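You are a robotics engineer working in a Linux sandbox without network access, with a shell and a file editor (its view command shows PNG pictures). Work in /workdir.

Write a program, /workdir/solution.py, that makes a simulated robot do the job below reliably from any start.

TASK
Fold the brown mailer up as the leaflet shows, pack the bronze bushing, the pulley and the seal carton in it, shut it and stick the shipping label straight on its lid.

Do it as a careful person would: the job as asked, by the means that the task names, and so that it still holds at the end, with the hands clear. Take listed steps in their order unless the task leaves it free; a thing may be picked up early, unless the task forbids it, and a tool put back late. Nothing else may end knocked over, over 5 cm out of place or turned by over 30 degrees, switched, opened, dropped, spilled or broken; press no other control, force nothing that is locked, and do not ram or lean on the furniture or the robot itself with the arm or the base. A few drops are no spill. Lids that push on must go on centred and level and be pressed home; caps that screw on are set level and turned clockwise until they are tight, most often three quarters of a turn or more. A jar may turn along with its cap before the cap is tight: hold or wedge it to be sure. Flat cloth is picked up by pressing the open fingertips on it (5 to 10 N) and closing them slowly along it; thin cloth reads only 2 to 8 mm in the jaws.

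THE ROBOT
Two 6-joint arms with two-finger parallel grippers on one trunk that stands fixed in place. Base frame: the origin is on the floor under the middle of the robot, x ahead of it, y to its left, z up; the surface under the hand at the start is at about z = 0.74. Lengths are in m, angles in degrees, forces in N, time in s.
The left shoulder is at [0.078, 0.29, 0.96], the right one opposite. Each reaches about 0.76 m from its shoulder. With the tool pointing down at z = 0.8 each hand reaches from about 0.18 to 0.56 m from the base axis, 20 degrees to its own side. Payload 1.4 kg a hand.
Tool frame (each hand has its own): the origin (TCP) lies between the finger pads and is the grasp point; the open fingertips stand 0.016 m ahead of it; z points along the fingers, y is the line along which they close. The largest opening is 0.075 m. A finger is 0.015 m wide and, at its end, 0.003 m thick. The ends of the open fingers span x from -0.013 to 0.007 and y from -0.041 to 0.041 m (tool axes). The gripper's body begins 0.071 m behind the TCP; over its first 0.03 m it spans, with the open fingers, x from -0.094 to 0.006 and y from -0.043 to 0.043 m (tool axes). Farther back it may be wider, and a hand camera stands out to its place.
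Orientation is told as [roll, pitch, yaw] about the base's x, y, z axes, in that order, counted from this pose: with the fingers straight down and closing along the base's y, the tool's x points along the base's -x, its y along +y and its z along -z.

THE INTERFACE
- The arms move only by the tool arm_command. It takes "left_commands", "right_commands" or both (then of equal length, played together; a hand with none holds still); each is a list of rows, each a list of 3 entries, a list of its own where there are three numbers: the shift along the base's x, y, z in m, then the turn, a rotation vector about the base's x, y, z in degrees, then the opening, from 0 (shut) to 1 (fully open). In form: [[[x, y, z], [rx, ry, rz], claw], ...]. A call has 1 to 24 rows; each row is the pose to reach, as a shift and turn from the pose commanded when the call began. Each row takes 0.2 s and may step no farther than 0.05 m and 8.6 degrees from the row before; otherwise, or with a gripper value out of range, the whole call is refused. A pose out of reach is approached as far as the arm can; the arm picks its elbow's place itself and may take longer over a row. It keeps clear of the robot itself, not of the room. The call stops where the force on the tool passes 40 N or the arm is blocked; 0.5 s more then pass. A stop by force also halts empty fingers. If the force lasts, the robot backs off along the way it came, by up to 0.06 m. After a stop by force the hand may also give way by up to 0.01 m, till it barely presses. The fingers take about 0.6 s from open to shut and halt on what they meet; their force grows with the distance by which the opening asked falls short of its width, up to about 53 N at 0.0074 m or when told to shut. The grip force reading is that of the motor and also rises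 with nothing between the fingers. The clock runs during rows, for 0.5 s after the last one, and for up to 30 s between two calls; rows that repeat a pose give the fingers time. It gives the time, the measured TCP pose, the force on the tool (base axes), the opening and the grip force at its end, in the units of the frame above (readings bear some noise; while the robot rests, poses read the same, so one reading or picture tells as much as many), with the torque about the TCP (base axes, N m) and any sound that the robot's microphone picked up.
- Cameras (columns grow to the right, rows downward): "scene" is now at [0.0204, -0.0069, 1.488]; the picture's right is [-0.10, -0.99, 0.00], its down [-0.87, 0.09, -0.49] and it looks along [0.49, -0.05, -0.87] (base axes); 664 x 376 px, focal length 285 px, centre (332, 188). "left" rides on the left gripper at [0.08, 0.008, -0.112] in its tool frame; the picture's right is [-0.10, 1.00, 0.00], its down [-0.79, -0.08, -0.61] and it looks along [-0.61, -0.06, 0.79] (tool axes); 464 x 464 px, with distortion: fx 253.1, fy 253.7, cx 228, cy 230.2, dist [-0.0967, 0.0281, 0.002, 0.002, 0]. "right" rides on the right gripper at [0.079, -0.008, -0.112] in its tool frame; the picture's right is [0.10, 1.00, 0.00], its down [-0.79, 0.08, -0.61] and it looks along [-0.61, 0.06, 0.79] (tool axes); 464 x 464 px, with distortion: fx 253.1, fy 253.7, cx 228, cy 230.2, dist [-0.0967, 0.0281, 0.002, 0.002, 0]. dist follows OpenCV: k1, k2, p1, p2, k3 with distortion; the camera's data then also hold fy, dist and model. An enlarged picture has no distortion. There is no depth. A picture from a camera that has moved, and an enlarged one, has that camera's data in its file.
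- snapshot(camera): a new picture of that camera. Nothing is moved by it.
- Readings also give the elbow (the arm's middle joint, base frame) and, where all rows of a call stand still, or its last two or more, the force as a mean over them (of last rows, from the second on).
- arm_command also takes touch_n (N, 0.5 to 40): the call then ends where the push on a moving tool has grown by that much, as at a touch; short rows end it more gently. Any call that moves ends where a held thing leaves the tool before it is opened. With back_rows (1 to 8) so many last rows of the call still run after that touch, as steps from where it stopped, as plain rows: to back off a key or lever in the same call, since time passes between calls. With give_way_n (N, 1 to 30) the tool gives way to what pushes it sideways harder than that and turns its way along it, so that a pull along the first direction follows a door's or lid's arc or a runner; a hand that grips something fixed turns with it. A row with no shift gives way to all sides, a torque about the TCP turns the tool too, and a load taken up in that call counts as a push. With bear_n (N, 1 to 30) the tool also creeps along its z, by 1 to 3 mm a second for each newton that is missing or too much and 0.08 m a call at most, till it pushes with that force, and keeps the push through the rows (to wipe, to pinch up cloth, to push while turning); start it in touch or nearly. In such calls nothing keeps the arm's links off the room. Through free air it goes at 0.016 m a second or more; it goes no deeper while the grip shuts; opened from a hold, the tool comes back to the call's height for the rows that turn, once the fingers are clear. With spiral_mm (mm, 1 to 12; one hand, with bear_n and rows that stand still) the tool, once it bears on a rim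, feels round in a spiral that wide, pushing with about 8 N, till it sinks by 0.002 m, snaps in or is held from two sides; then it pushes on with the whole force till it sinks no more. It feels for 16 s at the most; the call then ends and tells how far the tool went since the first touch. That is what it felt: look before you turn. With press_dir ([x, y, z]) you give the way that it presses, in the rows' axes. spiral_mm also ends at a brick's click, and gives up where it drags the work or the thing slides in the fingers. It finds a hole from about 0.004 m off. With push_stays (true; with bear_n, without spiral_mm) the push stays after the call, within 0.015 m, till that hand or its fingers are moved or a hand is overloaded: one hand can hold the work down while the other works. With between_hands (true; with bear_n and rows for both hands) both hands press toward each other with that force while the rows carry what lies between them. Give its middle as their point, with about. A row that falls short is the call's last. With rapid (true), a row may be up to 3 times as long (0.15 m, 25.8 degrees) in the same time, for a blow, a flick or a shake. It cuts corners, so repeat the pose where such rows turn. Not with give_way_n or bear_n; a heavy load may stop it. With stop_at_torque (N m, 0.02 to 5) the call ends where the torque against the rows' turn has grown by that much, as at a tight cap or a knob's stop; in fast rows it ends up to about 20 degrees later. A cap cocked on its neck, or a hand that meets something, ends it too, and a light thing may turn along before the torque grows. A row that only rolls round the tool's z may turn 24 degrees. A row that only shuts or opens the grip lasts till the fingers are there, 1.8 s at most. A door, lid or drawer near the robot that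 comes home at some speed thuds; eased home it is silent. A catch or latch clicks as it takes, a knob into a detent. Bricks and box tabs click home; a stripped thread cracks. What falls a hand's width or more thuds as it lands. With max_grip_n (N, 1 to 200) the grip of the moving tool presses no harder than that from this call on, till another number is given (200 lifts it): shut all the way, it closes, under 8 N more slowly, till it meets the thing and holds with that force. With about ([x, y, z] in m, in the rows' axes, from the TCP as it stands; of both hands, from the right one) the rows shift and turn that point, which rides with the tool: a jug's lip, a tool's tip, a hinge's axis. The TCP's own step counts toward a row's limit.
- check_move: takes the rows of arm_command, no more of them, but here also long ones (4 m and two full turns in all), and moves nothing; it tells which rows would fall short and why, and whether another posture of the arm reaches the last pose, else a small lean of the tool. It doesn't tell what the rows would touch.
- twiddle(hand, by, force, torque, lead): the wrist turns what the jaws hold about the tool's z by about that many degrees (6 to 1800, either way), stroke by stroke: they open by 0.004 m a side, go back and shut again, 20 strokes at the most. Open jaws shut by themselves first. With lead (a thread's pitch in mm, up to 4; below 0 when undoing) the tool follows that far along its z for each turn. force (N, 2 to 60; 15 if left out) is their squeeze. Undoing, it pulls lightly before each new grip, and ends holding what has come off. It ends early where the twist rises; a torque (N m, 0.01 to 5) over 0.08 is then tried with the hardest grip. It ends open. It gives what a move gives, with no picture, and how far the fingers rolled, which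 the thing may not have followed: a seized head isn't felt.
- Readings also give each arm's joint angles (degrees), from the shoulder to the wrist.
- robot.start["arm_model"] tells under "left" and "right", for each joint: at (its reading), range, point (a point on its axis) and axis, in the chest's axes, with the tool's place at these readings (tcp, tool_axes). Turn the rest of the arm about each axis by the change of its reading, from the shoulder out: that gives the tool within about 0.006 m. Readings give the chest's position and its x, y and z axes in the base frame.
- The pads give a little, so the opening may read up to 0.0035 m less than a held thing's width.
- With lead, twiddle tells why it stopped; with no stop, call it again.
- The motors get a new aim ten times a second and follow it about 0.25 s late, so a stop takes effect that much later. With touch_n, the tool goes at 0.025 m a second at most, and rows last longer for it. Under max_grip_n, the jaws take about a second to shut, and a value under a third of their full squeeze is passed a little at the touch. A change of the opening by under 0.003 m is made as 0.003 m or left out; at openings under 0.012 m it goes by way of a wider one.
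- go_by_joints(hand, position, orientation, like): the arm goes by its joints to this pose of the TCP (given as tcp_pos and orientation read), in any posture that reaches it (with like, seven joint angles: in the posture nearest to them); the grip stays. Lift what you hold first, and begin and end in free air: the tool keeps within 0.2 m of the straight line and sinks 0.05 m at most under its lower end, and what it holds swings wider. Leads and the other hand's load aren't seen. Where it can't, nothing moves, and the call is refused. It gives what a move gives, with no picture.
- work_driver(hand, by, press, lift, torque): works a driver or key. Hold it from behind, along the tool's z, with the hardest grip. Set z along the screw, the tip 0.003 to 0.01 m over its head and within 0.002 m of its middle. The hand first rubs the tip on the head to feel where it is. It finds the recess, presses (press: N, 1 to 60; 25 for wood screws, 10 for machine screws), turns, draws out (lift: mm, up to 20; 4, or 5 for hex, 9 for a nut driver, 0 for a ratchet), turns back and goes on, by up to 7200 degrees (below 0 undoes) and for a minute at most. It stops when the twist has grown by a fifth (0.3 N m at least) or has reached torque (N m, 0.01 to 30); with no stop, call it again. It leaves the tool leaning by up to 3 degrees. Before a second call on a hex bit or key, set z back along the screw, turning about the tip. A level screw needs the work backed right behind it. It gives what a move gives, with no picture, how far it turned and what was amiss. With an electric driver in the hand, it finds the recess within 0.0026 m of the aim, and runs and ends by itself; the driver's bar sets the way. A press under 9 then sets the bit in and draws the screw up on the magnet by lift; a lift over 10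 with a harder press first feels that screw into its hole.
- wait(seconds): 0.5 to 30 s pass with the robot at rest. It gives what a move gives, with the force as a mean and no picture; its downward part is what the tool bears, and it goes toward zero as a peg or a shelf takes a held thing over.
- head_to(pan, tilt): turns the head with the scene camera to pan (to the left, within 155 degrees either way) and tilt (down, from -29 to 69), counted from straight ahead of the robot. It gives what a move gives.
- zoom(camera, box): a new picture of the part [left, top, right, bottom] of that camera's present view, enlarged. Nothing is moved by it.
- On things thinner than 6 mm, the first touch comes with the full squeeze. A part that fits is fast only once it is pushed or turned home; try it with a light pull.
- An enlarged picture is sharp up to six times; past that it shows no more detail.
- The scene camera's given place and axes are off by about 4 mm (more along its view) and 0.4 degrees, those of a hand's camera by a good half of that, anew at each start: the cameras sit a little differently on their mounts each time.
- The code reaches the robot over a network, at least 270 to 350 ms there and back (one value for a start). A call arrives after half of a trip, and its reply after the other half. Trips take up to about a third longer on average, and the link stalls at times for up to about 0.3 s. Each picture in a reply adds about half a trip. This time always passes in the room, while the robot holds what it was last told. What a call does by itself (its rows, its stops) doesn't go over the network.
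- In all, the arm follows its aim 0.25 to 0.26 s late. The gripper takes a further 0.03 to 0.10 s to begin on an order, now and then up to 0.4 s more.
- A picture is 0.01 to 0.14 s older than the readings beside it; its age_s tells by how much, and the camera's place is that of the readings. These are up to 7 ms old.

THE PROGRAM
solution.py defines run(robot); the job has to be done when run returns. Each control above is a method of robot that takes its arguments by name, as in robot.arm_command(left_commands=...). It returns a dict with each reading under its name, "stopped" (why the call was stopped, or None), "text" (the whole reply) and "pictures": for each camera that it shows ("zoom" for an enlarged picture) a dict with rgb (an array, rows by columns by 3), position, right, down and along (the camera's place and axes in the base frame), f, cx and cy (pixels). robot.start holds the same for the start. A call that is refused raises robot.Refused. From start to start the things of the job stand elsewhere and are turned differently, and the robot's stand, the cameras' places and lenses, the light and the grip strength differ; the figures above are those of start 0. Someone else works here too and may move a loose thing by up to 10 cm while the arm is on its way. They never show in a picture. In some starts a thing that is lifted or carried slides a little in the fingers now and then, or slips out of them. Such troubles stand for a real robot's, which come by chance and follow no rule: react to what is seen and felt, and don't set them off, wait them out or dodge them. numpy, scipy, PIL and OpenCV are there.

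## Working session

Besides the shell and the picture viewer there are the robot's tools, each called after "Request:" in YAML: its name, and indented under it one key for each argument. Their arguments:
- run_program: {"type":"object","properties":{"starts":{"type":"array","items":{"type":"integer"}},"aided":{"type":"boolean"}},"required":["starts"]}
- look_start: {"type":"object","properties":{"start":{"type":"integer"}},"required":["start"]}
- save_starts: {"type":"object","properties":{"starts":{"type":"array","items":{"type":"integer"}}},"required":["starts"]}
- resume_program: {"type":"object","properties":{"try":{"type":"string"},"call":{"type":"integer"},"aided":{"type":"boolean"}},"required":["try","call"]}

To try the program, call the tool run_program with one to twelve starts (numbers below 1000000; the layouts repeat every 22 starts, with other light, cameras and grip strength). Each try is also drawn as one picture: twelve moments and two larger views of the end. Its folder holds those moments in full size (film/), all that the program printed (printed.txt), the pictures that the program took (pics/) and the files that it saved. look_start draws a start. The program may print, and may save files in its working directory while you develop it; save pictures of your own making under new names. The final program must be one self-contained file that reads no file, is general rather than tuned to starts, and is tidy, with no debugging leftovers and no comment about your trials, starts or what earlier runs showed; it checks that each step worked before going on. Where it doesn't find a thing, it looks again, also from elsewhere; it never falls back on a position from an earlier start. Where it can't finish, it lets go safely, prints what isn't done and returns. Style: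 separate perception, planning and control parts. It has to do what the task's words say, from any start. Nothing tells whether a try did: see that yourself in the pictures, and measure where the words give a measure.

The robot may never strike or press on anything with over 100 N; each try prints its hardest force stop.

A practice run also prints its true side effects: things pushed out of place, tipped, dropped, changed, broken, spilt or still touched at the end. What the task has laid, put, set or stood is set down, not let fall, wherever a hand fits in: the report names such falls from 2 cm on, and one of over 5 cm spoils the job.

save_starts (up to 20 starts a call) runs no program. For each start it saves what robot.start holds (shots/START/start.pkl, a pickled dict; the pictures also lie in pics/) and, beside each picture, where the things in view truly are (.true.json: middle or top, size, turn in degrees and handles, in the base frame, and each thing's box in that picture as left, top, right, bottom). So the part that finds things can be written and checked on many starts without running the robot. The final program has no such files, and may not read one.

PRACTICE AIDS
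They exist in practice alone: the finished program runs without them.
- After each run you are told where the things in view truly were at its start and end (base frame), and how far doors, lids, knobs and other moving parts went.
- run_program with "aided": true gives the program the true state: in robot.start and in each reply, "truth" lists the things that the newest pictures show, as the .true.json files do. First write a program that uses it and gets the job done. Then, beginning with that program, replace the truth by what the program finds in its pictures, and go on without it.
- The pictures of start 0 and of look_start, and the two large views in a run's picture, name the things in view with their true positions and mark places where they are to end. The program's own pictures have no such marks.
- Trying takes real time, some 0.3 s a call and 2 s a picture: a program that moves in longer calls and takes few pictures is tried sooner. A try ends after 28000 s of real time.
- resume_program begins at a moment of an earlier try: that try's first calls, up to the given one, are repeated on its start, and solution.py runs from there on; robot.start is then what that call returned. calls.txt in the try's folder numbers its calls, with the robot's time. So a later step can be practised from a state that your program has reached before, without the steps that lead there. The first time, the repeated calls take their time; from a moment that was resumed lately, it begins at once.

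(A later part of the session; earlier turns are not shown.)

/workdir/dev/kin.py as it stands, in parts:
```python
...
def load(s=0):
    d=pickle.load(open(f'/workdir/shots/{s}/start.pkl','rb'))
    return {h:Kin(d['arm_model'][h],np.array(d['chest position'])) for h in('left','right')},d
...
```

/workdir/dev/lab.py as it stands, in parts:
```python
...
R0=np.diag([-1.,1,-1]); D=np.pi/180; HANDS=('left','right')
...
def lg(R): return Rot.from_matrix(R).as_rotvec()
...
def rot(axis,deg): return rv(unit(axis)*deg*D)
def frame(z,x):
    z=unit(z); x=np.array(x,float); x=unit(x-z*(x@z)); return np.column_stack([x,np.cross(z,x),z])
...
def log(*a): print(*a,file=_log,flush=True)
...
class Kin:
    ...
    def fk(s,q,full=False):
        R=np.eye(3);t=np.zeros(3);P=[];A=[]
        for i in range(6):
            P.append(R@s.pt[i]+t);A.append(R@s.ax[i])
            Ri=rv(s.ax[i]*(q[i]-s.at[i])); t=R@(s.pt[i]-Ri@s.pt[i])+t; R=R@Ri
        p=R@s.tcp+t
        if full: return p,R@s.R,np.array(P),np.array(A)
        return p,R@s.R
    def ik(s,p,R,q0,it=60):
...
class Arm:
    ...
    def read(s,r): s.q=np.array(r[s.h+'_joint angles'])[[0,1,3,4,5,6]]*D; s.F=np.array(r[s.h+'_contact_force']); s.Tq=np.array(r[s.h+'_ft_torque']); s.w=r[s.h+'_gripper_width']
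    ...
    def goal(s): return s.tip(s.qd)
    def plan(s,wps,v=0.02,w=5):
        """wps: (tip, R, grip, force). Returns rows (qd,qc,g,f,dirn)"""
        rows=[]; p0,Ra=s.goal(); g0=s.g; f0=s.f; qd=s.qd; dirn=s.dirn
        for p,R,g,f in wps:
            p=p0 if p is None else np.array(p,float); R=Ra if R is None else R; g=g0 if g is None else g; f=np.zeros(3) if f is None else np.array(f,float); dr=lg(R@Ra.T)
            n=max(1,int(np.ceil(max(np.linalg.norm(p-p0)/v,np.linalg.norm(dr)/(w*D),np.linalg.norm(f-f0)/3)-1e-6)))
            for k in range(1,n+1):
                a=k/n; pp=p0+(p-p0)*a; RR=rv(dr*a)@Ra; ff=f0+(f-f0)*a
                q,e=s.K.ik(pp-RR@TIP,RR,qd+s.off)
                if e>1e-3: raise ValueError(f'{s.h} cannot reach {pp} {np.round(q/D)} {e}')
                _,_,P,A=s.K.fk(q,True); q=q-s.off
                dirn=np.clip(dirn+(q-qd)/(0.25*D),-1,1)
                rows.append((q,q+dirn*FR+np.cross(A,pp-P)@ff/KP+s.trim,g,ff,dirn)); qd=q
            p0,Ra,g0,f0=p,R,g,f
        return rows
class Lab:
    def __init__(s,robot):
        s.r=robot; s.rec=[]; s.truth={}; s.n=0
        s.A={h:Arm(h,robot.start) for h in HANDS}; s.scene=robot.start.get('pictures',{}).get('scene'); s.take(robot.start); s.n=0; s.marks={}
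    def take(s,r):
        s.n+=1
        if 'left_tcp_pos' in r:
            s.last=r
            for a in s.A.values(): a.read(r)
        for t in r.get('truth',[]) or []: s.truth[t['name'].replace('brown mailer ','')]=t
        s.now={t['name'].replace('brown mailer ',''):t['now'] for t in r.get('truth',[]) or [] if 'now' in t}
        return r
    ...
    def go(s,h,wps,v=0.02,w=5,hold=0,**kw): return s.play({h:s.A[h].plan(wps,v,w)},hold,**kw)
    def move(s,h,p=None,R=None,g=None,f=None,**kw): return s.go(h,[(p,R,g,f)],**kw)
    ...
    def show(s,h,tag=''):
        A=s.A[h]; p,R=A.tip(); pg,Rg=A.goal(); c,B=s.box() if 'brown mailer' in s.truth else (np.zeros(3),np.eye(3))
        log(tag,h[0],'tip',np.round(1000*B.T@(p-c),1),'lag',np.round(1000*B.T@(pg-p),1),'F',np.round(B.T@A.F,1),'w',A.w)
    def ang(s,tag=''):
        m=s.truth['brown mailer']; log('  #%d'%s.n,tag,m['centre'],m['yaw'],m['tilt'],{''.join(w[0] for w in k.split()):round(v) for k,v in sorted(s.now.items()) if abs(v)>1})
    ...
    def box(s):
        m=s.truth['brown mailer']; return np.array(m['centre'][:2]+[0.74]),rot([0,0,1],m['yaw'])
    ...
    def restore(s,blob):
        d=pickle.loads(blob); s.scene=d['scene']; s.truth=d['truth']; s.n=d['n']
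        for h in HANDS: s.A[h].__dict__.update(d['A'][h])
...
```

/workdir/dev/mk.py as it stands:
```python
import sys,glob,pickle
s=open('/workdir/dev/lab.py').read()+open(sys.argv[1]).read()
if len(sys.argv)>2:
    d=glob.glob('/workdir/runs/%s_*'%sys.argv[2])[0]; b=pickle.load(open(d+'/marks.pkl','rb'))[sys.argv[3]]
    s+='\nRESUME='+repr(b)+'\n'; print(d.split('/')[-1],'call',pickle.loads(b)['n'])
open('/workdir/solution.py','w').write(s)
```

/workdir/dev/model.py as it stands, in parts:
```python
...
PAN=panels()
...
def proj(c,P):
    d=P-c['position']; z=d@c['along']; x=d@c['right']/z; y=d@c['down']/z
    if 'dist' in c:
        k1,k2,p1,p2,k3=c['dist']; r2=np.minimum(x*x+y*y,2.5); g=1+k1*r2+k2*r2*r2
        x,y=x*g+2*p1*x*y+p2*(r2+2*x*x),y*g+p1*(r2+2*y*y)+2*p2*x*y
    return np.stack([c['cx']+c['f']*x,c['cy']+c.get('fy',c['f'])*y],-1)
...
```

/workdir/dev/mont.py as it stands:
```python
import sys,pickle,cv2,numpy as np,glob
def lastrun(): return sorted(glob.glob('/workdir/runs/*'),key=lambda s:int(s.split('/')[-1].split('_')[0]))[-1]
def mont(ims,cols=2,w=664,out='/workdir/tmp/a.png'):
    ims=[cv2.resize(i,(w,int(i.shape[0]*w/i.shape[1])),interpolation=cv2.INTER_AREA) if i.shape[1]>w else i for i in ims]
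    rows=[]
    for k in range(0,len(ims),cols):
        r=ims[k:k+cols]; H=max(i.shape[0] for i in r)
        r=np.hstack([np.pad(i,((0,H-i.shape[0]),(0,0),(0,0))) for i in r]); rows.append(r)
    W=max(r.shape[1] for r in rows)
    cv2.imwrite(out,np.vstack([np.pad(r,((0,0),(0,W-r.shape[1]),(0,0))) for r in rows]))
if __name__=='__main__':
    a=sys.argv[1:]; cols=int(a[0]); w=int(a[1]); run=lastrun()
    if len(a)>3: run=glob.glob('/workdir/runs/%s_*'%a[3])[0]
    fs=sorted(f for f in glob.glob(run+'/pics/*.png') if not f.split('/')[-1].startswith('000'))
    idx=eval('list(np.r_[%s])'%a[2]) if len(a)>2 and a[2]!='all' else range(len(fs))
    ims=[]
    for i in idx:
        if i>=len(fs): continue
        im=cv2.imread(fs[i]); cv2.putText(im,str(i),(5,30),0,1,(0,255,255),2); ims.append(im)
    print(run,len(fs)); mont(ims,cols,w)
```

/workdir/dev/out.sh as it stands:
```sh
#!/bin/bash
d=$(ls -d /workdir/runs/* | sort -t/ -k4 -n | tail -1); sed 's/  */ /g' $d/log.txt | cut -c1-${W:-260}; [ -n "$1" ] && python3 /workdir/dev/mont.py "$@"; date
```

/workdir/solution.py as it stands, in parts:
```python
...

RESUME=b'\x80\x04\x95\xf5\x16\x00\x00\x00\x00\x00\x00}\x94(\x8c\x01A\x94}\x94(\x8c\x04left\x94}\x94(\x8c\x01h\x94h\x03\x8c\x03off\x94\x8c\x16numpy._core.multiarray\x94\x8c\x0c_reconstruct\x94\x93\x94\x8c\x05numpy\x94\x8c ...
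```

```bash
cd /workdir
cat > dev/lay.py <<'E'
import sys,json,glob,pickle;sys.path.insert(0,'/workdir/dev')
from model import *
import mont
ims=[]
S=420
for st in range(22):
    T_={}
    for f in glob.glob(f'/workdir/shots/{st}/pics/*.true.json'):
        d=json.load(open(f))
        for t in (d if isinstance(d,list) else d['things']): T_[t['name']]=t
    c=pickle.load(open(f'/workdir/shots/{st}/start.pkl','rb'))['pictures']['scene']
    H,Wd=int(.85*S),int(1.25*S)
    v,u=np.mgrid[:H,:Wd]; P=np.stack([.95-v/S,.65-u/S,np.full(u.shape,.74)],-1)
    uv=proj(c,P.reshape(-1,3)).reshape(H,Wd,2).astype(np.float32)
    im=cv2.remap(c['rgb'][:,:,::-1],uv[...,0],uv[...,1],cv2.INTER_LINEAR).copy()
    px=lambda p:np.round(np.c_[(.65-p[:,1])*S,(.95-p[:,0])*S]).astype(np.int32)
    def R2(a): a=np.radians(a); return np.array([[np.cos(a),-np.sin(a)],[np.sin(a),np.cos(a)]])
    m=T_['brown mailer']
    for p in PAN.values(): cv2.polylines(im,[px(p['poly']@R2(m['yaw']).T+m['centre'][:2])],True,(0,255,0),1)
    for n in('bronze bushing','pulley','seal carton'):
        if n in T_: cv2.circle(im,px(np.array([T_[n]['centre']]))[0].tolist(),10,(255,255,0),2)
    l=T_.get('shipping label')
    if l:
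        q=np.array([[-1,-1],[1,-1],[1,1],[-1,1]])*.06+[0,.047]
        cv2.polylines(im,[px(q@R2(l['yaw']).T+l['centre'][:2])],True,(0,0,255),2)
    cv2.drawMarker(im,px(np.array([[.4,0]]))[0].tolist(),(255,255,255),0,10)
    cv2.putText(im,str(st),(5,30),0,1,(0,255,255),2); ims.append(im)
    print(st,m['centre'][:2],m['yaw'],l and (l['centre'][:2],l['yaw']))
mont.mont(ims,5,380)
E
python3 dev/lay.py
```

```text
0 [0.463, -0.066] -105.0 ([0.402, -0.423], -96.0)
1 [0.532, 0.1] 131.0 ([0.575, -0.277], -113.0)
2 [0.478, 0.126] -74.0 ([0.601, -0.25], -85.0)
3 [0.338, -0.002] -105.0 ([0.408, -0.379], -92.0)
4 [0.361, 0.098] -127.0 ([0.507, -0.196], -69.0)
5 [0.353, 0.16] -91.0 ([0.375, -0.267], -94.0)
6 [0.545, 0.021] 80.0 ([0.448, -0.389], -59.0)
7 [0.376, -0.055] -75.0 ([0.365, -0.341], -98.0)
8 [0.4, 0.042] -87.0 ([0.414, -0.281], -88.0)
9 [0.39, -0.023] -106.0 ([0.584, -0.354], -116.0)
10 [0.492, 0.094] -76.0 None
11 [0.482, 0.039] 132.0 ([0.448, -0.339], -124.0)
12 [0.36, -0.035] 145.0 ([0.379, -0.43], -58.0)
13 [0.472, -0.017] -102.0 ([0.499, -0.423], -94.0)
14 [0.425, -0.04] -87.0 ([0.513, -0.358], -93.0)
15 [0.461, 0.135] -95.0 ([0.412, -0.253], -114.0)
16 [0.431, 0.008] -136.0 ([0.607, -0.302], -93.0)
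17 [0.355, 0.072] -90.0 ([0.571, -0.268], -58.0)
18 [0.447, 0.017] -79.0 ([0.589, -0.223], -109.0)
19 [0.489, 0.12] 126.0 ([0.601, -0.137], -124.0)
20 [0.454, -0.016] -51.0 ([0.477, -0.384], -94.0)
21 [0.494, -0.153] 26.0 ([0.389, -0.375], -84.0)
```

View /workdir/tmp/a.png

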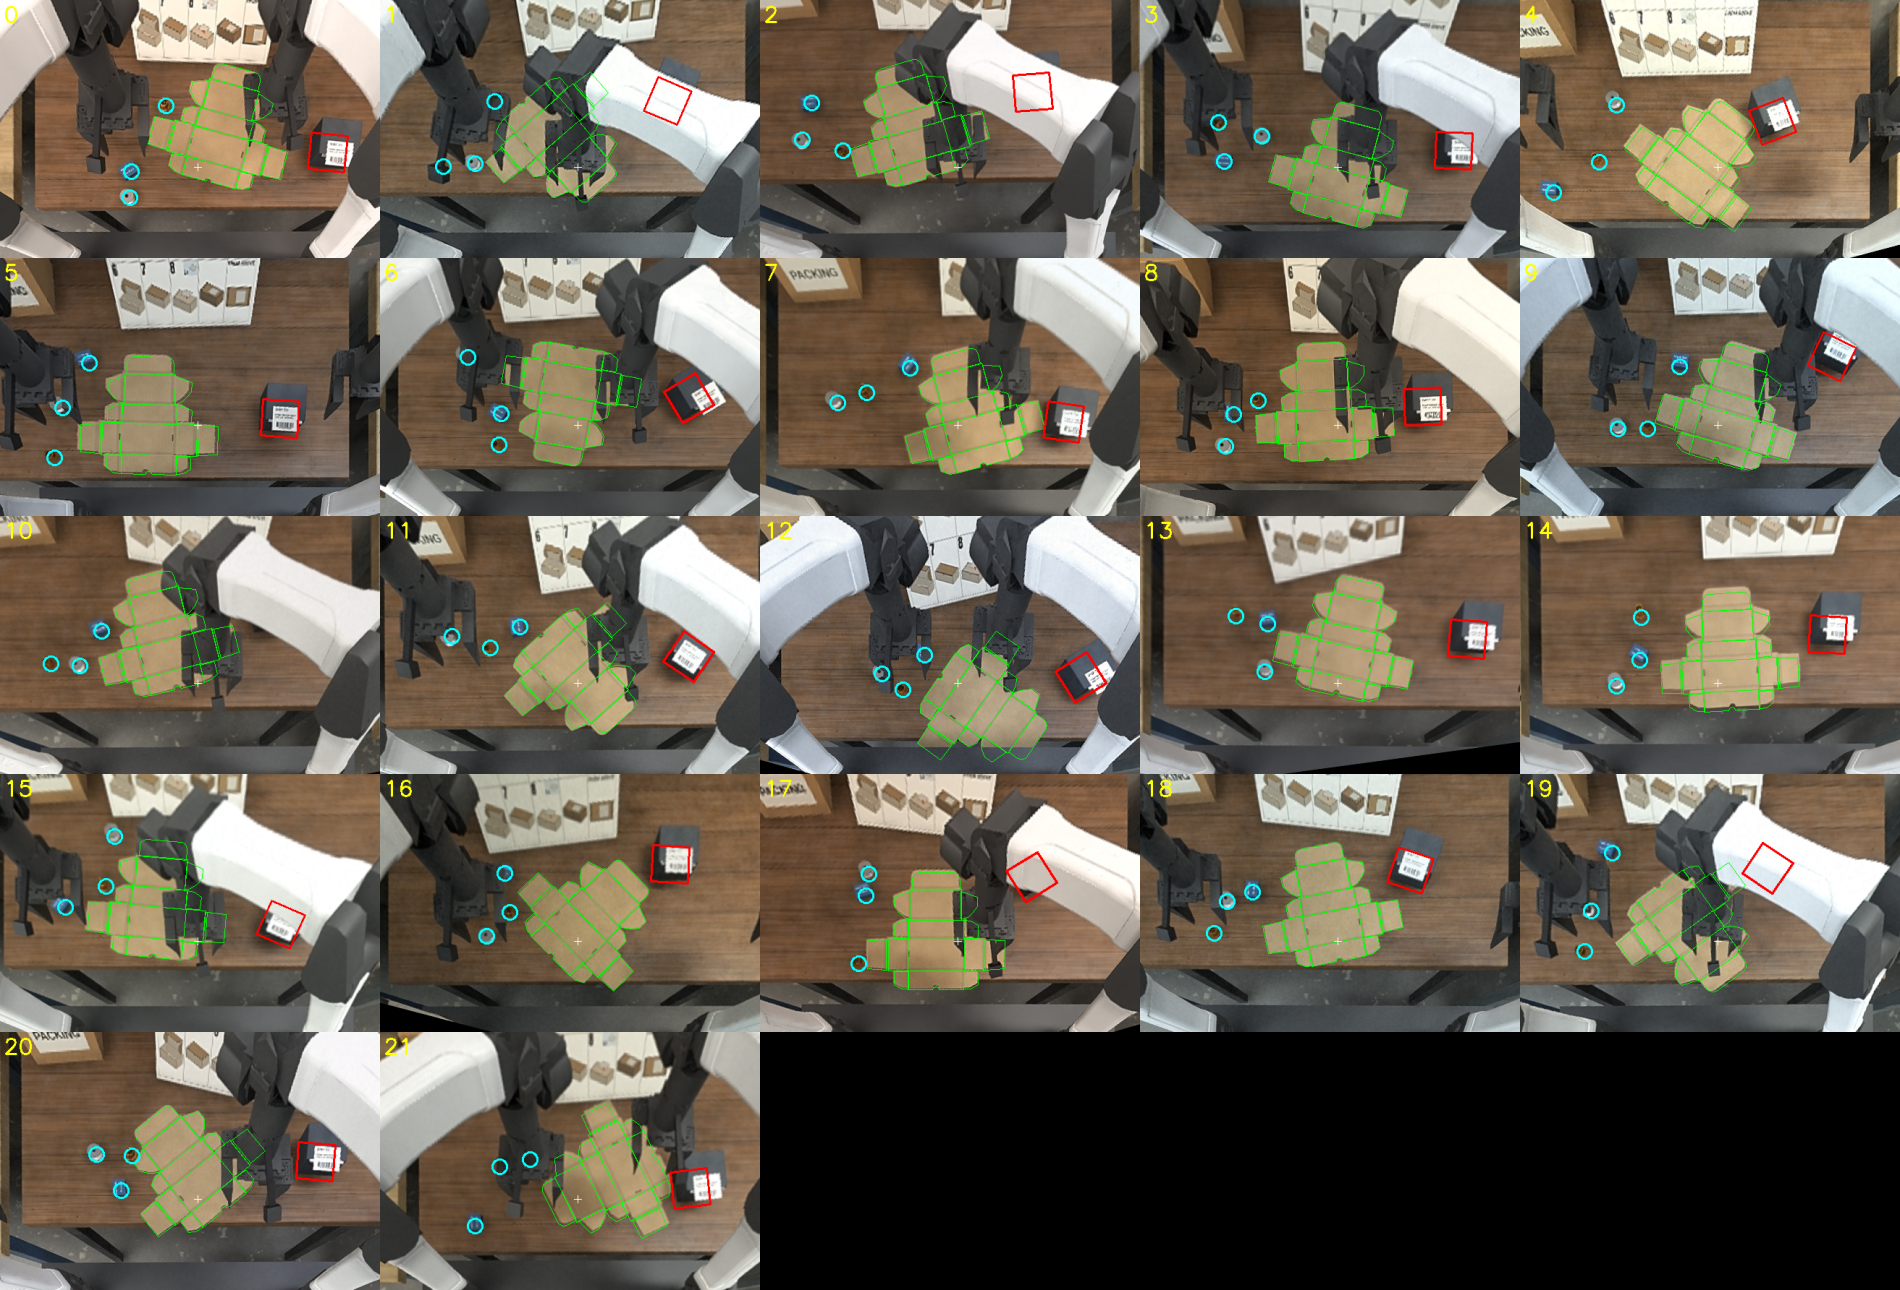

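```bash
cd /workdir
cat > dev/geo.py <<'E'
import numpy as np
def _hand():
    S=[]
    for x in np.arange(-85,0,16):
        for y in (-33,-11,11,33): S.append((x,y,-78,14))
    for z in (-100,-125,-150,-175): S.append((-44,0,z,31))
    for x in (10,30,50): S.append((x,0,-120,10))
    S.append((80,0,-118,20))
    return np.array(S,float)/1e3
HAND=_hand()
FING=np.array([(1.5,1.5,12,4),(0,4,0,7),(-12,5,-8,6),(0,7,-20,8),(-25,7,-20,7),(0,11,-42,10),(-25,11,-42,10),(-48,11,-42,10),(-70,13,-56,10),(-88,13,-58,8)],float)/1e3
def spheres(K,q,w):
    p,R,P,A=K.fk(q,True)
    F=[np.c_[FING[:,0],s*(FING[:,1]+w/2),FING[:,2:]] for s in(1,-1)]
    H=np.vstack([HAND]+F); S=[np.c_[H[:,:3]@R.T+p,H[:,3]]]
    seg=lambda a,b,r,n:np.c_[np.linspace(a,b,n),np.full(n,r)]
    S+=[seg(P[1],P[2],.045,6),seg(P[2],P[3],.042,8),seg(P[3],P[4],.036,3),seg(P[4],P[4]+A[4]*(P[5]-P[4])@A[4],.034,3)]
    return np.vstack(S)
def dist(a,b): 
    d=np.linalg.norm(a[:,None,:3]-b[None,:,:3],axis=2)-a[:,3:]-b[:,3]; i,j=np.unravel_index(d.argmin(),d.shape); return d[i,j],i,j
E
cat > dev/e8.py <<'E'
def exp(L):
    import re
    rng=np.random.default_rng(0); out=[]
    c=np.array([0.4,0.0,0.74])
    n=0
    while n<60:
        P={}
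        for h,s in(('left',1),('right',-1)):
            az=rng.uniform(-180,180)*D; el=rng.uniform(40,90)*D; b=np.array([np.cos(el)*np.cos(az),np.cos(el)*np.sin(az),np.sin(el)])
            P[h]=(c+[rng.uniform(-.1,.1),s*rng.uniform(-0.02,.03),rng.uniform(0.03,.08)],frame(-b,rng.normal(size=3)),s)
        a={};Q={};ok=True
        for h,(p,R,s) in P.items():
            A=L.A[h]; p0,Ra=A.K.fk(A.q); rows=[]; q=A.q; Q[h]=[]
            if np.linalg.norm(lg(R@Ra.T))>110*D: ok=False
            for k in range(22):
                pk=p+[0,s*(0.21-0.01*k),0]; q,e=A.K.ik(pk,R,q)
                if e>1e-3 or (np.minimum(q-A.K.rng[:,0],A.K.rng[:,1]-q)<4*D).any(): ok=False;break
                rows.append([(pk-p0).tolist(),(lg(R@Ra.T)/D).tolist(),0.0]); Q[h].append(q)
            a[h+'_commands']=rows
        if not ok: continue
        n+=1
        r=L.r.check_move(**a); out.append((Q,r['text']))
        if n<4: log(r['text'])
    pickle.dump(out,open('guard.pkl','wb'))
E
python3 dev/mk.py dev/e8.py
```

```text
(no output)
```

Request:
run_program:
  starts: [8]

```text
start 8: the program ran to its end; ended at 30 s after 60 calls; force stops 0; side effects: none; picture: runs/020_start8/film.png
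truly, at the start (base frame, m): brown mailer middle [0.4, 0.042, 0.741], turned -87.0 degrees; bronze bushing middle [0.482, 0.263, 0.749], turned 91.0 degrees; brown mailer inside top [0.404, 0.042, 0.743], turned -87.0 degrees; pulley middle [0.33, 0.369, 0.748], turned -67.0 degrees; seal carton middle [0.436, 0.342, 0.748], turned 1.0 degrees; shipping label middle [0.414, -0.281, 0.815], turned -88.0 degrees; brown mailer left inner wall middle [0.388, 0.235, 0.741], turned to -0.0 degrees (shut 90.0, open 0.0); brown mailer left wall top middle [0.39, 0.201, 0.741], turned to -0.0 degrees (shut 90.0, open 0.0); brown mailer left front ear middle [0.312, 0.149, 0.741], turned to -0.0 degrees (shut 90.0, open 0.0); brown mailer left outer wall middle [0.392, 0.166, 0.741], turned to -0.0 degrees (shut 90.0, open 0.0); brown mailer right front ear middle [0.325, -0.076, 0.741], turned to -0.0 degrees (shut 90.0, open 0.0); brown mailer front wall middle [0.317, 0.037, 0.741], turned to 0.0 degrees (shut 90.0, open 0.0); brown mailer right outer wall middle [0.407, -0.083, 0.741], turned to -0.0 degrees (shut 90.0, open 0.0); brown mailer left back ear middle [0.475, 0.159, 0.741], turned to 0.0 degrees (shut 90.0, open 0.0); brown mailer right wall top middle [0.409, -0.118, 0.741], turned to -0.0 degrees (shut 90.0, open 0.0); brown mailer right inner wall middle [0.411, -0.152, 0.741], turned to -0.0 degrees (shut 90.0, open 0.0)
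truly, at the end (base frame, m): brown mailer middle [0.4, 0.042, 0.741], turned -87.0 degrees; bronze bushing middle [0.482, 0.263, 0.749], turned 91.0 degrees; brown mailer inside top [0.404, 0.042, 0.743], turned -87.0 degrees; pulley middle [0.33, 0.369, 0.748], turned -67.0 degrees; seal carton middle [0.436, 0.342, 0.748], turned 1.0 degrees; shipping label middle [0.414, -0.281, 0.815], turned -88.0 degrees; brown mailer left inner wall middle [0.388, 0.235, 0.741], turned to -0.0 degrees (shut 90.0, open 0.0); brown mailer left wall top middle [0.39, 0.201, 0.741], turned to -0.0 degrees (shut 90.0, open 0.0); brown mailer left front ear middle [0.312, 0.149, 0.741], turned to -0.0 degrees (shut 90.0, open 0.0); brown mailer left outer wall middle [0.392, 0.166, 0.741], turned to -0.0 degrees (shut 90.0, open 0.0); brown mailer right front ear middle [0.325, -0.076, 0.741], turned to -0.0 degrees (shut 90.0, open 0.0); brown mailer front wall middle [0.317, 0.037, 0.741], turned to 0.0 degrees (shut 90.0, open 0.0); brown mailer right outer wall middle [0.407, -0.083, 0.741], turned to -0.0 degrees (shut 90.0, open 0.0); brown mailer left back ear middle [0.475, 0.159, 0.741], turned to 0.0 degrees (shut 90.0, open 0.0); brown mailer right wall top middle [0.409, -0.118, 0.741], turned to -0.0 degrees (shut 90.0, open 0.0); brown mailer right inner wall middle [0.411, -0.152, 0.741], turned to -0.0 degrees (shut 90.0, open 0.0)
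truly, parts that move: brown mailer left inner wall turns from 90 (shut) to 0 (open) degrees: -0 at the start, -0 to -0 on the way, -0 at the end; brown mailer left wall top turns from 90 (shut) to 0 (open) degrees: -0 at the start, -0 to -0 on the way, -0 at the end; brown mailer left front ear turns from 90 (shut) to 0 (open) degrees: -0 at the start, -0 to -0 on the way, -0 at the end; brown mailer left outer wall turns from 90 (shut) to 0 (open) degrees: -0 at the start, -0 to -0 on the way, -0 at the end; brown mailer right front ear turns from 90 (shut) to 0 (open) degrees: -0 at the start, -0 to -0 on the way, -0 at the end; brown mailer front wall turns from 90 (shut) to 0 (open) degrees: 0 at the start, 0 to 0 on the way, 0 at the end; brown mailer right outer wall turns from 90 (shut) to 0 (open) degrees: -0 at the start, -0 to -0 on the way, -0 at the end; brown mailer left back ear turns from 90 (shut) to 0 (open) degrees: 0 at the start, 0 to 0 on the way, 0 at the end
```

```bash
cd /workdir && W=900 dev/out.sh
```

```text
every row is in reach
every row is in reach
every row is in reach
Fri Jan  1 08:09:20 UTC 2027
```

```bash
cd /workdir && cat > tmp/g.py <<'E'
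import sys,pickle,re,os;sys.path.insert(0,'/workdir/dev');os.chdir('/workdir/tmp')
from lab import *; from geo import *
o=pickle.load(open('/workdir/runs/020_start8/guard.pkl','rb')); K={h:Kin(h) for h in HANDS}
for Q,t in o:
    d=[dist(spheres(K['left'],a,0),spheres(K['right'],b,0)) for a,b in zip(Q['left'],Q['right'])]
    m=re.search(r'rows? (\d+)',t)
    if m: k=int(m.group(1))-1; print(k,round(d[k-1][0]*1000),round(d[k][0]*1000),d[k][1:],t[:150])
    else: print('ok',round(min(x[0] for x in d)*1000),t[:40],end=';')
E
python3 tmp/g.py | cut -c1-300 | head -50
```

```text
ok -51 every row is in reach;ok -43 every row is in reach;ok -60 every row is in reach;ok -60 every row is in reach;ok 31 every row is in reach;15 13 -7 (np.int64(12), np.int64(3)) left hand would fall short: row 16, 17, 18 (row 16: the arm would meet the other arm; short by 0.01 m and 0.0 degrees; 
ok -49 every row is in reach;ok -35 every row is in reach;10 26 10 (np.int64(3), np.int64(3)) left hand would fall short: row 11, 12, 13 (row 11: the arm would meet the other arm; short by 0.009 m and 0.0 degrees; no clear posture reaches the l
ok -23 every row is in reach;19 -5 -12 (np.int64(24), np.int64(31)) right hand would fall short: row 20, 21 (row 20: the arm would meet the other arm; short by 0.009 m and 0.0 degrees; another posture of the arm reache
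20 7 9 (np.int64(20), np.int64(3)) left hand would fall short: row 21, 22 (row 21: the arm would meet the other arm; short by 0.007 m and 0.0 degrees; another posture of the arm reaches
19 -6 -11 (np.int64(20), np.int64(7)) left hand would fall short: row 20, 21, 22 (row 20: the arm would meet the other arm; short by 0.003 m and 0.0 degrees; another posture of the arm rea
ok -33 every row is in reach;20 -11 -13 (np.int64(50), np.int64(3)) left hand would fall short: row 21, 22 (row 21: the arm would meet the other arm; short by 0.01 m and 0.0 degrees; another posture of the arm reaches 
ok -38 every row is in reach;9 24 4 (np.int64(71), np.int64(68)) left hand would fall short: row 10, 11, 12 (row 10: the arm would meet the other arm; short by 0.004 m and 0.0 degrees; no clear posture reaches the l
17 -21 -11 (np.int64(25), np.int64(31)) left hand would fall short: row 18, 19 (row 18: the arm would meet the other arm; short by 0.012 m and 0.0 degrees; no clear posture reaches the last 
ok -39 every row is in reach;ok 31 every row is in reach;ok -16 every row is in reach;12 9 -8 (np.int64(20), np.int64(68)) left hand would fall short: row 13, 14, 15 (row 13: the arm would meet the other arm; short by 0.006 m and 0.0 degrees; another posture of the arm rea
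17 18 5 (np.int64(71), np.int64(3)) left hand would fall short: row 18, 19, 20 (row 18: the arm would meet the other arm; short by 0.004 m and 0.0 degrees; no clear posture reaches the l
18 -1 -16 (np.int64(71), np.int64(23)) left hand would fall short: row 19, 20, 21 (row 19: the arm would meet the other arm; short by 0.005 m and 0.0 degrees; another posture of the arm rea
ok -80 every row is in reach;15 0 -18 (np.int64(20), np.int64(0)) left hand would fall short: row 16, 17, 18 (row 16: the arm would meet the other arm; short by 0.009 m and 0.0 degrees; another posture of the arm rea
ok -13 every row is in reach;ok -30 every row is in reach;18 -5 -7 (np.int64(19), np.int64(31)) left hand would fall short: row 19, 20, 21 (row 19: the arm would meet the other arm; short by 0.01 m and 0.0 degrees; no clear posture reaches the la
15 19 18 (np.int64(25), np.int64(68)) left hand would fall short: row 16, 17 (row 16: the arm would meet the other arm; short by 0.012 m and 0.0 degrees; another posture of the arm reaches
17 17 -2 (np.int64(0), np.int64(31)) left hand would fall short: row 18, 19, 20 (row 18: the arm would meet the other arm; short by 0.006 m and 0.0 degrees; no clear posture reaches the l
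10 23 6 (np.int64(71), np.int64(68)) left hand would fall short: row 11, 12, 13 (row 11: the arm would meet the other arm; short by 0.004 m and 0.0 degrees; no clear posture reaches the l
ok 36 every row is in reach;10 44 28 (np.int64(68), np.int64(65)) left hand would fall short: row 11, 12, 13 (row 11: the arm would meet the other arm; short by 0.005 m and 0.0 degrees; no clear posture reaches the l
17 35 21 (np.int64(68), np.int64(3)) left hand would fall short: row 18, 19 (row 18: the arm would meet the other arm; short by 0.011 m and 0.0 degrees; no clear posture reaches the last 
ok -36 every row is in reach;12 9 1 (np.int64(65), np.int64(65)) left hand would fall short: row 13, 14 (row 13: the arm would meet the other arm; short by 0.012 m and 0.0 degrees; no clear posture reaches the last 
15 23 9 (np.int64(27), np.int64(0)) left hand would fall short: row 16, 17, 18 (row 16: the arm would meet the other arm; short by 0.004 m and 0.0 degrees; no clear posture reaches the l
ok -8 every row is in reach;ok -36 every row is in reach;ok -31 every row is in reach;ok -10 every row is in reach;ok 37 every row is in reach;19 -4 -12 (np.int64(31), np.int64(22)) left hand would fall short: row 20, 21, 22 (row 20: the arm would meet the other arm; short by 0.005 m and 0.0 degrees
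ok 0 every row is in reach;ok -74 every row is in reach;ok -68 every row is in reach;14 20 7 (np.int64(71), np.int64(0)) left hand would fall short: row 15, 16, 17 (row 15: the arm would meet the other arm; short by 0.004 m and 0.0 degrees; another posture of the arm rea
ok 3 every row is in reach;ok -29 every row is in reach;ok -12 every row is in reach;ok -80 every row is in reach;13 40 21 (np.int64(31), np.int64(68)) left hand would fall short: row 14, 15, 16 (row 14: the arm would meet the other arm; short by 0.006 m and 0.0 degrees; another posture of the arm r
ok -45 every row is in reach;ok 2 every row is in reach;ok -58 every row is in reach;ok -66 every row is in reach;14 3 1 (np.int64(31), np.int64(25)) left hand would fall short: row 15, 16, 17 (row 15: the arm would meet the other arm; short by 0.006 m and 0.0 degrees; no clear posture reaches the l
ok -25 every row is in reach;20 0 1 (np.int64(8), np.int64(23)) left hand would fall short: row 21, 22 (row 21: the arm would meet the other arm; short by 0.005 m and 0.0 degrees; no clear posture reaches the last 
```

```bash
cd /workdir
cat > dev/steps.py <<'E'
Z=np.array([0,0,1.])
class Bx:
    def __init__(s,L): s.c,s.B=L.box(); s.yaw=np.degrees(np.arctan2(s.B[1,0],s.B[0,0]))
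    def W(s,x,y,z): return s.c+s.B@[x/1e3,y/1e3,z/1e3]
    def V(s,*v): return s.B@np.array(v,float)
    def R(s,b,cam): return frame(-s.V(*b),s.V(*cam))
def fing(p,R,w,side):
    "tip centre when the finger on the given side has its pad tip at p"
    y=R[:,1]*np.sign(R[:,1]@side); return p-y*w/2
sn=lambda a:np.sin(a*D)
cs=lambda a:np.cos(a*D)
def base(h): return np.array([0.06,0.3 if h=='left' else -0.3,0.74])
def home_wp(h,g=0):
    s=1 if h=='left' else -1
    return (np.array([0.33,0.27*s,0.95]),R0,g,None)
def home(L,*hs): L.play({h:L.A[h].plan([home_wp(h)],v=0.04,w=8) for h in hs})
def press(L,h,p,N,R=None):
    L.go(h,[(p-Z*0.002,R,None,None),(p,None,None,[0,0,-N])],v=0.005,hold=1)
def release(L,h,d=0.05,g=None):
    A=L.A[h]; p,R=A.goal(); L.go(h,[(p,None,g,None),(p-R[:,2]*d,None,None,None)],v=0.02)
def drag(L,h,Y,c1,yaw1,N=7):
    b=Bx(L); p0=b.W(0,Y,2.8); dy=(yaw1-b.yaw+180)%360-180
    p1=np.r_[c1,0.7428]+rot(Z,yaw1)@[0,Y/1e3,0]
    cam=base(h)-(p0+p1)/2; cam[2]=0
    Ra=frame(-Z,rot(Z,-dy/2)@cam)
    L.move(h,p0+Z*0.06,Ra,1,v=0.04,w=8); L.move(h,p0+Z*0.01,hold=1); press(L,h,p0,N); L.show(h,'drag')
    L.move(h,p1,rot(Z,dy)@Ra,f=[0,0,-N],v=0.008,w=4,hold=2); L.show(h); release(L,h); L.ang('dragged')
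def pinch_lift(L,h,hinge,out,length,cam,ang=28,pitch=0,grip=12,N=22,w0=None):
    "hinge (X,Y) mm, out: unit (x,y) toward the free edge"
    b=Bx(L); o=b.V(*out,0); ax=np.cross(o,Z); cam=b.V(*cam)
    w0=w0 or min(0.075,(length+16)/1e3); gap=(w0-length/1e3)/2
    p=b.W(*hinge,2.8)-o*gap
    Rb=frame(-Z,cam); Rb=Rb@rot([0,1,0],-pitch)
    at=lambda a,w,p:(fing(p,rot(ax,a)@Rb,w,-o),rot(ax,a)@Rb)
    L.move(h,*at(-3,w0,p+Z*0.05),g=w0/0.075,v=0.04,w=8); L.move(h,*at(-3,w0,p+Z*0.008),hold=2); L.settle(h)
    press(L,h,at(-3,w0,p)[0],N); L.show(h,'pl')
    L.move(h,g=0.3,f=[0,0,-N],hold=6,max_grip_n=grip); w=L.A[h].w if not L.dry else length/1e3+gap; p=p+o*(w0-w)/2; log('   w',w)
    L.move(h,*at(ang,w,p),f=[0,0,-N],v=0.008,w=5); L.ang('lifted'); log('   w',L.A[h].w)
    L.move(h,g=min(1,w0/0.075+0.1),f=[0,0,-N],hold=1,max_grip_n=200)
    L.move(h,*at(5,w,p+Z*0.05)); L.ang('rest')
E
cat > dev/dry.py <<'E'
import sys,os,glob,pickle
sys.path.insert(0,'/workdir/dev'); import geo
src=open('/workdir/dev/lab.py').read()+open('/workdir/dev/steps.py').read()+open(sys.argv[1]).read()
os.chdir('/workdir/tmp'); G={}; exec(src.replace("if e>1e-3: raise ValueError(","if e>1e-3: bad("),G); globals().update({k:v for k,v in G.items() if not k.startswith('__')})
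G['log']=lambda *a:None
st=dict(n=0)
def bad(m): st['bad']=m
G['bad']=bad
class Fake:
    start=pickle.load(open('/workdir/shots/8/start.pkl','rb'))
class Dry(Lab):
    dry=True
    def play(s,P,hold=0,**kw):
        n=max(len(v) for v in P.values()); dm=(9,);zm=(9,);jm=(999,)
        for i in range(n):
            for h,v in P.items():
                A=s.A[h]; A.qd,A.qc,A.g,A.f,A.dirn=v[min(i,len(v)-1)]; A.q=A.qd; A.w=A.g*0.075
                m=np.minimum(A.qc-A.K.rng[:,0],A.K.rng[:,1]-A.qc)/D; jm=min(jm,(round(m.min()),h[0],int(m.argmin())+1))
            S={h:geo.spheres(A.K,A.qc,A.w) for h,A in s.A.items()}; d=geo.dist(S['left'],S['right']); dm=min(dm,(d[0],int(d[1]),int(d[2])))
            for h in P:
                A=s.A[h]; T=geo.spheres(A.K,A.qd+A.off,A.w); z=T[:,2]-T[:,3]-0.74; z[[32,33,34,42,43,44]]=9; zm=min(zm,(z.min(),h[0],int(z.argmin())))
        import traceback; fr=[f for f in traceback.extract_stack() if f.filename=='<string>' and f.name not in('go','move','settle')][-1]
        bad_=st.pop('bad','')
        if dm[0]<0.03 or zm[0]<0.006 or jm[0]<5 or bad_ or '-v' in sys.argv: print(fr.name,src.split('\n')[fr.lineno-1].strip()[:50],'| arms',round(dm[0]*1e3),dm[1:],'table',round(zm[0]*1e3),zm[1:],'joint',jm,bad_)
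    def look(s,*a,**k): pass
    hz=snap=wait=ang=show=mark=look
    def settle(s,*a,**k): pass
L=Dry(Fake()); L.truth={'brown mailer':dict(centre=[0.4,0.042,0.741],yaw=-87,tilt=0)}
a=[x for x in sys.argv[2:] if x!='-v']
if a: L.restore(pickle.load(open(glob.glob('/workdir/runs/%s_*'%a[0])[0]+'/marks.pkl','rb'))[a[1]])
d0=G['drag']
def drag(L,h,Y,c1,yaw1,**k): d0(L,h,Y,c1,yaw1,**k); L.truth['brown mailer']=dict(centre=list(c1)+[0.741],yaw=yaw1,tilt=0)
G['drag']=drag
G['exp'](L); print('dry done')
E
sed -i "s#s=open('/workdir/dev/lab.py').read()+#s=open('/workdir/dev/lab.py').read()+open('/workdir/dev/steps.py').read()+#" dev/mk.py
sed -i 's/^class Lab:/class Lab:\n    dry=False/' dev/lab.py
cat > dev/e9.py <<'E'
def exp(L):
    L.A['left'].off=np.array([1.43,-2.34,3.33,-4.03,0.98,-1.51])*D; L.A['right'].off=np.array([0.17,-0.3,0.73,-0.77,1.03,-2.03])*D
    home(L,'right')
    drag(L,'left',35,[0.385,0.07],-87)
    drag(L,'left',35,[0.41,-0.02],0)
    home(L,'left'); L.look([0.42,0.05,0.74],0.25)
    pinch_lift(L,'left',(0,214.2),(0,1),57.6,(-1,0,0),ang=28)
    L.look([0.42,0.05,0.74],0.25)
E
python3 dev/dry.py dev/e9.py && python3 dev/mk.py dev/e9.py
```

```text
dry done
```

Request:
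run_program:
  starts: [8]
  aided: true

```text
start 8: the program ran to its end; ended at 29 s after 14 calls; force stops 0; side effects: none; picture: runs/021_start8/film.png
truly, at the start (base frame, m): brown mailer middle [0.4, 0.042, 0.741], turned -87.0 degrees; bronze bushing middle [0.482, 0.263, 0.749], turned 91.0 degrees; brown mailer inside top [0.404, 0.042, 0.743], turned -87.0 degrees; pulley middle [0.33, 0.369, 0.748], turned -67.0 degrees; seal carton middle [0.436, 0.342, 0.748], turned 1.0 degrees; shipping label middle [0.414, -0.281, 0.815], turned -88.0 degrees; brown mailer left inner wall middle [0.388, 0.235, 0.741], turned to -0.0 degrees (shut 90.0, open 0.0); brown mailer left wall top middle [0.39, 0.201, 0.741], turned to -0.0 degrees (shut 90.0, open 0.0); brown mailer left front ear middle [0.312, 0.149, 0.741], turned to -0.0 degrees (shut 90.0, open 0.0); brown mailer left outer wall middle [0.392, 0.166, 0.741], turned to -0.0 degrees (shut 90.0, open 0.0); brown mailer right front ear middle [0.325, -0.076, 0.741], turned to -0.0 degrees (shut 90.0, open 0.0); brown mailer front wall middle [0.317, 0.037, 0.741], turned to 0.0 degrees (shut 90.0, open 0.0); brown mailer right outer wall middle [0.407, -0.083, 0.741], turned to -0.0 degrees (shut 90.0, open 0.0); brown mailer left back ear middle [0.475, 0.159, 0.741], turned to 0.0 degrees (shut 90.0, open 0.0); brown mailer right wall top middle [0.409, -0.118, 0.741], turned to -0.0 degrees (shut 90.0, open 0.0); brown mailer right inner wall middle [0.411, -0.152, 0.741], turned to -0.0 degrees (shut 90.0, open 0.0)
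truly, at the end (base frame, m): brown mailer middle [0.404, 0.028, 0.742], turned -85.0 degrees; bronze bushing middle [0.482, 0.263, 0.749], turned 91.0 degrees; brown mailer inside top [0.408, 0.029, 0.743], turned -85.0 degrees; pulley middle [0.33, 0.369, 0.748], turned -67.0 degrees; seal carton middle [0.436, 0.342, 0.748], turned 1.0 degrees; shipping label middle [0.414, -0.281, 0.815], turned -88.0 degrees; label feeder middle [0.461, -0.28, 0.777], turned -88.0 degrees; brown mailer left inner wall middle [0.386, 0.221, 0.742], turned to 0.0 degrees (shut 90.0, open 0.0); brown mailer left wall top middle [0.389, 0.188, 0.742], turned to 0.0 degrees (shut 90.0, open 0.0); brown mailer right inner wall middle [0.422, -0.165, 0.742], turned to -0.0 degrees (shut 90.0, open 0.0); brown mailer left outer wall middle [0.393, 0.153, 0.742], turned to 0.0 degrees (shut 90.0, open 0.0); brown mailer left front ear middle [0.313, 0.133, 0.742], turned to 0.0 degrees (shut 90.0, open 0.0); brown mailer right wall top middle [0.419, -0.131, 0.742], turned to 0.0 degrees (shut 90.0, open 0.0); brown mailer right front ear middle [0.333, -0.091, 0.742], turned to 0.0 degrees (shut 90.0, open 0.0); brown mailer right outer wall middle [0.415, -0.096, 0.742], turned to 0.0 degrees (shut 90.0, open 0.0); brown mailer left back ear middle [0.475, 0.148, 0.742], turned to 0.0 degrees (shut 90.0, open 0.0)
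truly, parts that move: brown mailer left inner wall turns from 90 (shut) to 0 (open) degrees: -0 at the start, -0 to -0 on the way, 0 at the end; brown mailer left wall top turns from 90 (shut) to 0 (open) degrees: -0 at the start, -0 to -0 on the way, 0 at the end; brown mailer left front ear turns from 90 (shut) to 0 (open) degrees: -0 at the start, -0 to -0 on the way, 0 at the end; brown mailer left outer wall turns from 90 (shut) to 0 (open) degrees: -0 at the start, -0 to -0 on the way, 0 at the end; brown mailer right front ear turns from 90 (shut) to 0 (open) degrees: -0 at the start, -0 to -0 on the way, 0 at the end; brown mailer front wall turns from 90 (shut) to 0 (open) degrees: 0 at the start, 0 to 0 on the way, 0 at the end; brown mailer right outer wall turns from 90 (shut) to 0 (open) degrees: -0 at the start, -0 to -0 on the way, 0 at the end; brown mailer left back ear turns from 90 (shut) to 0 (open) degrees: 0 at the start, 0 to 0 on the way, 0 at the end
```

```bash
cd /workdir && dev/out.sh 2 664 all
```

```text
drag l tip [-0.3 34.3 7.6] lag [ 0.3 0.7 -4.8] F [ 0.7 2.2 10.3] w 0.075
 l tip [-6.6 33.5 8.2] lag [-22.1 -12. -5.4] F [5. 2.8 8.2] w 0.0747
 #6 dragged [0.399, 0.045, 0.741] -87.0 0 {}
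drag l tip [ 2. 32.9 7.7] lag [-2. 2.1 -4.9] F [ 1.2 -0.6 8.9] w 0.075
 l tip [-5.2 -7. 10.5] lag [26. 15.3 -7.7] F [-2.1 2.1 10.4] w 0.0745
 #11 dragged [0.404, 0.028, 0.742] -85.0 0 {}
Traceback (most recent call last):
 File "solution.py", line 140, in run
 try: exp(L)
 ~~~^^^
 File "solution.py", line 190, in exp
 pinch_lift(L,'left',(0,214.2),(0,1),57.6,(-1,0,0),ang=28)
 ~~~~~~~~~~^^^^^^^^^^^^^^^^^^^^^^^^^^^^^^^^^^^^^^^^^^^^^^^
 File "solution.py", line 178, in pinch_lift
 L.move(h,*at(-3,w0,p+Z*0.05),g=w0/0.075,v=0.04,w=8); L.move(h,*at(-3,w0,p+Z*0.008),hold=2); L.settle(h)
 ~~~~~~^^^^^^^^^^^^^^^^^^^^^^^^^^^^^^^^^^^^^^^^^^^^^
 File "solution.py", line 98, in move
 def move(s,h,p=None,R=None,g=None,f=None,**kw): return s.go(h,[(p,R,g,f)],**kw)
 ~~~~^^^^^^^^^^^^^^^^^^^^
 File "solution.py", line 97, in go
 def go(s,h,wps,v=0.02,w=5,hold=0,**kw): return s.play({h:s.A[h].plan(wps,v,w)},hold,**kw)
 ~~~~~~~~~~~^^^^^^^^^
 File "solution.py", line 59, in plan
 if e>1e-3: raise ValueError(f'{s.h} cannot reach {pp} {np.round(q/D)} {e}')
 ^^^^^^^^^^^^^^^^^^^^^^^^^^^^^^^^^^^^^^^^^^^^^^^^^^^^^^^^^^^^^^^^
ValueError: left cannot reach [0.5024 0.1496 0.8632] [ 21. 72. 14. 87. 89. -26.] 0.04349917668175472

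/workdir/runs/021_start8 2
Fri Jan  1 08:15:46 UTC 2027
```

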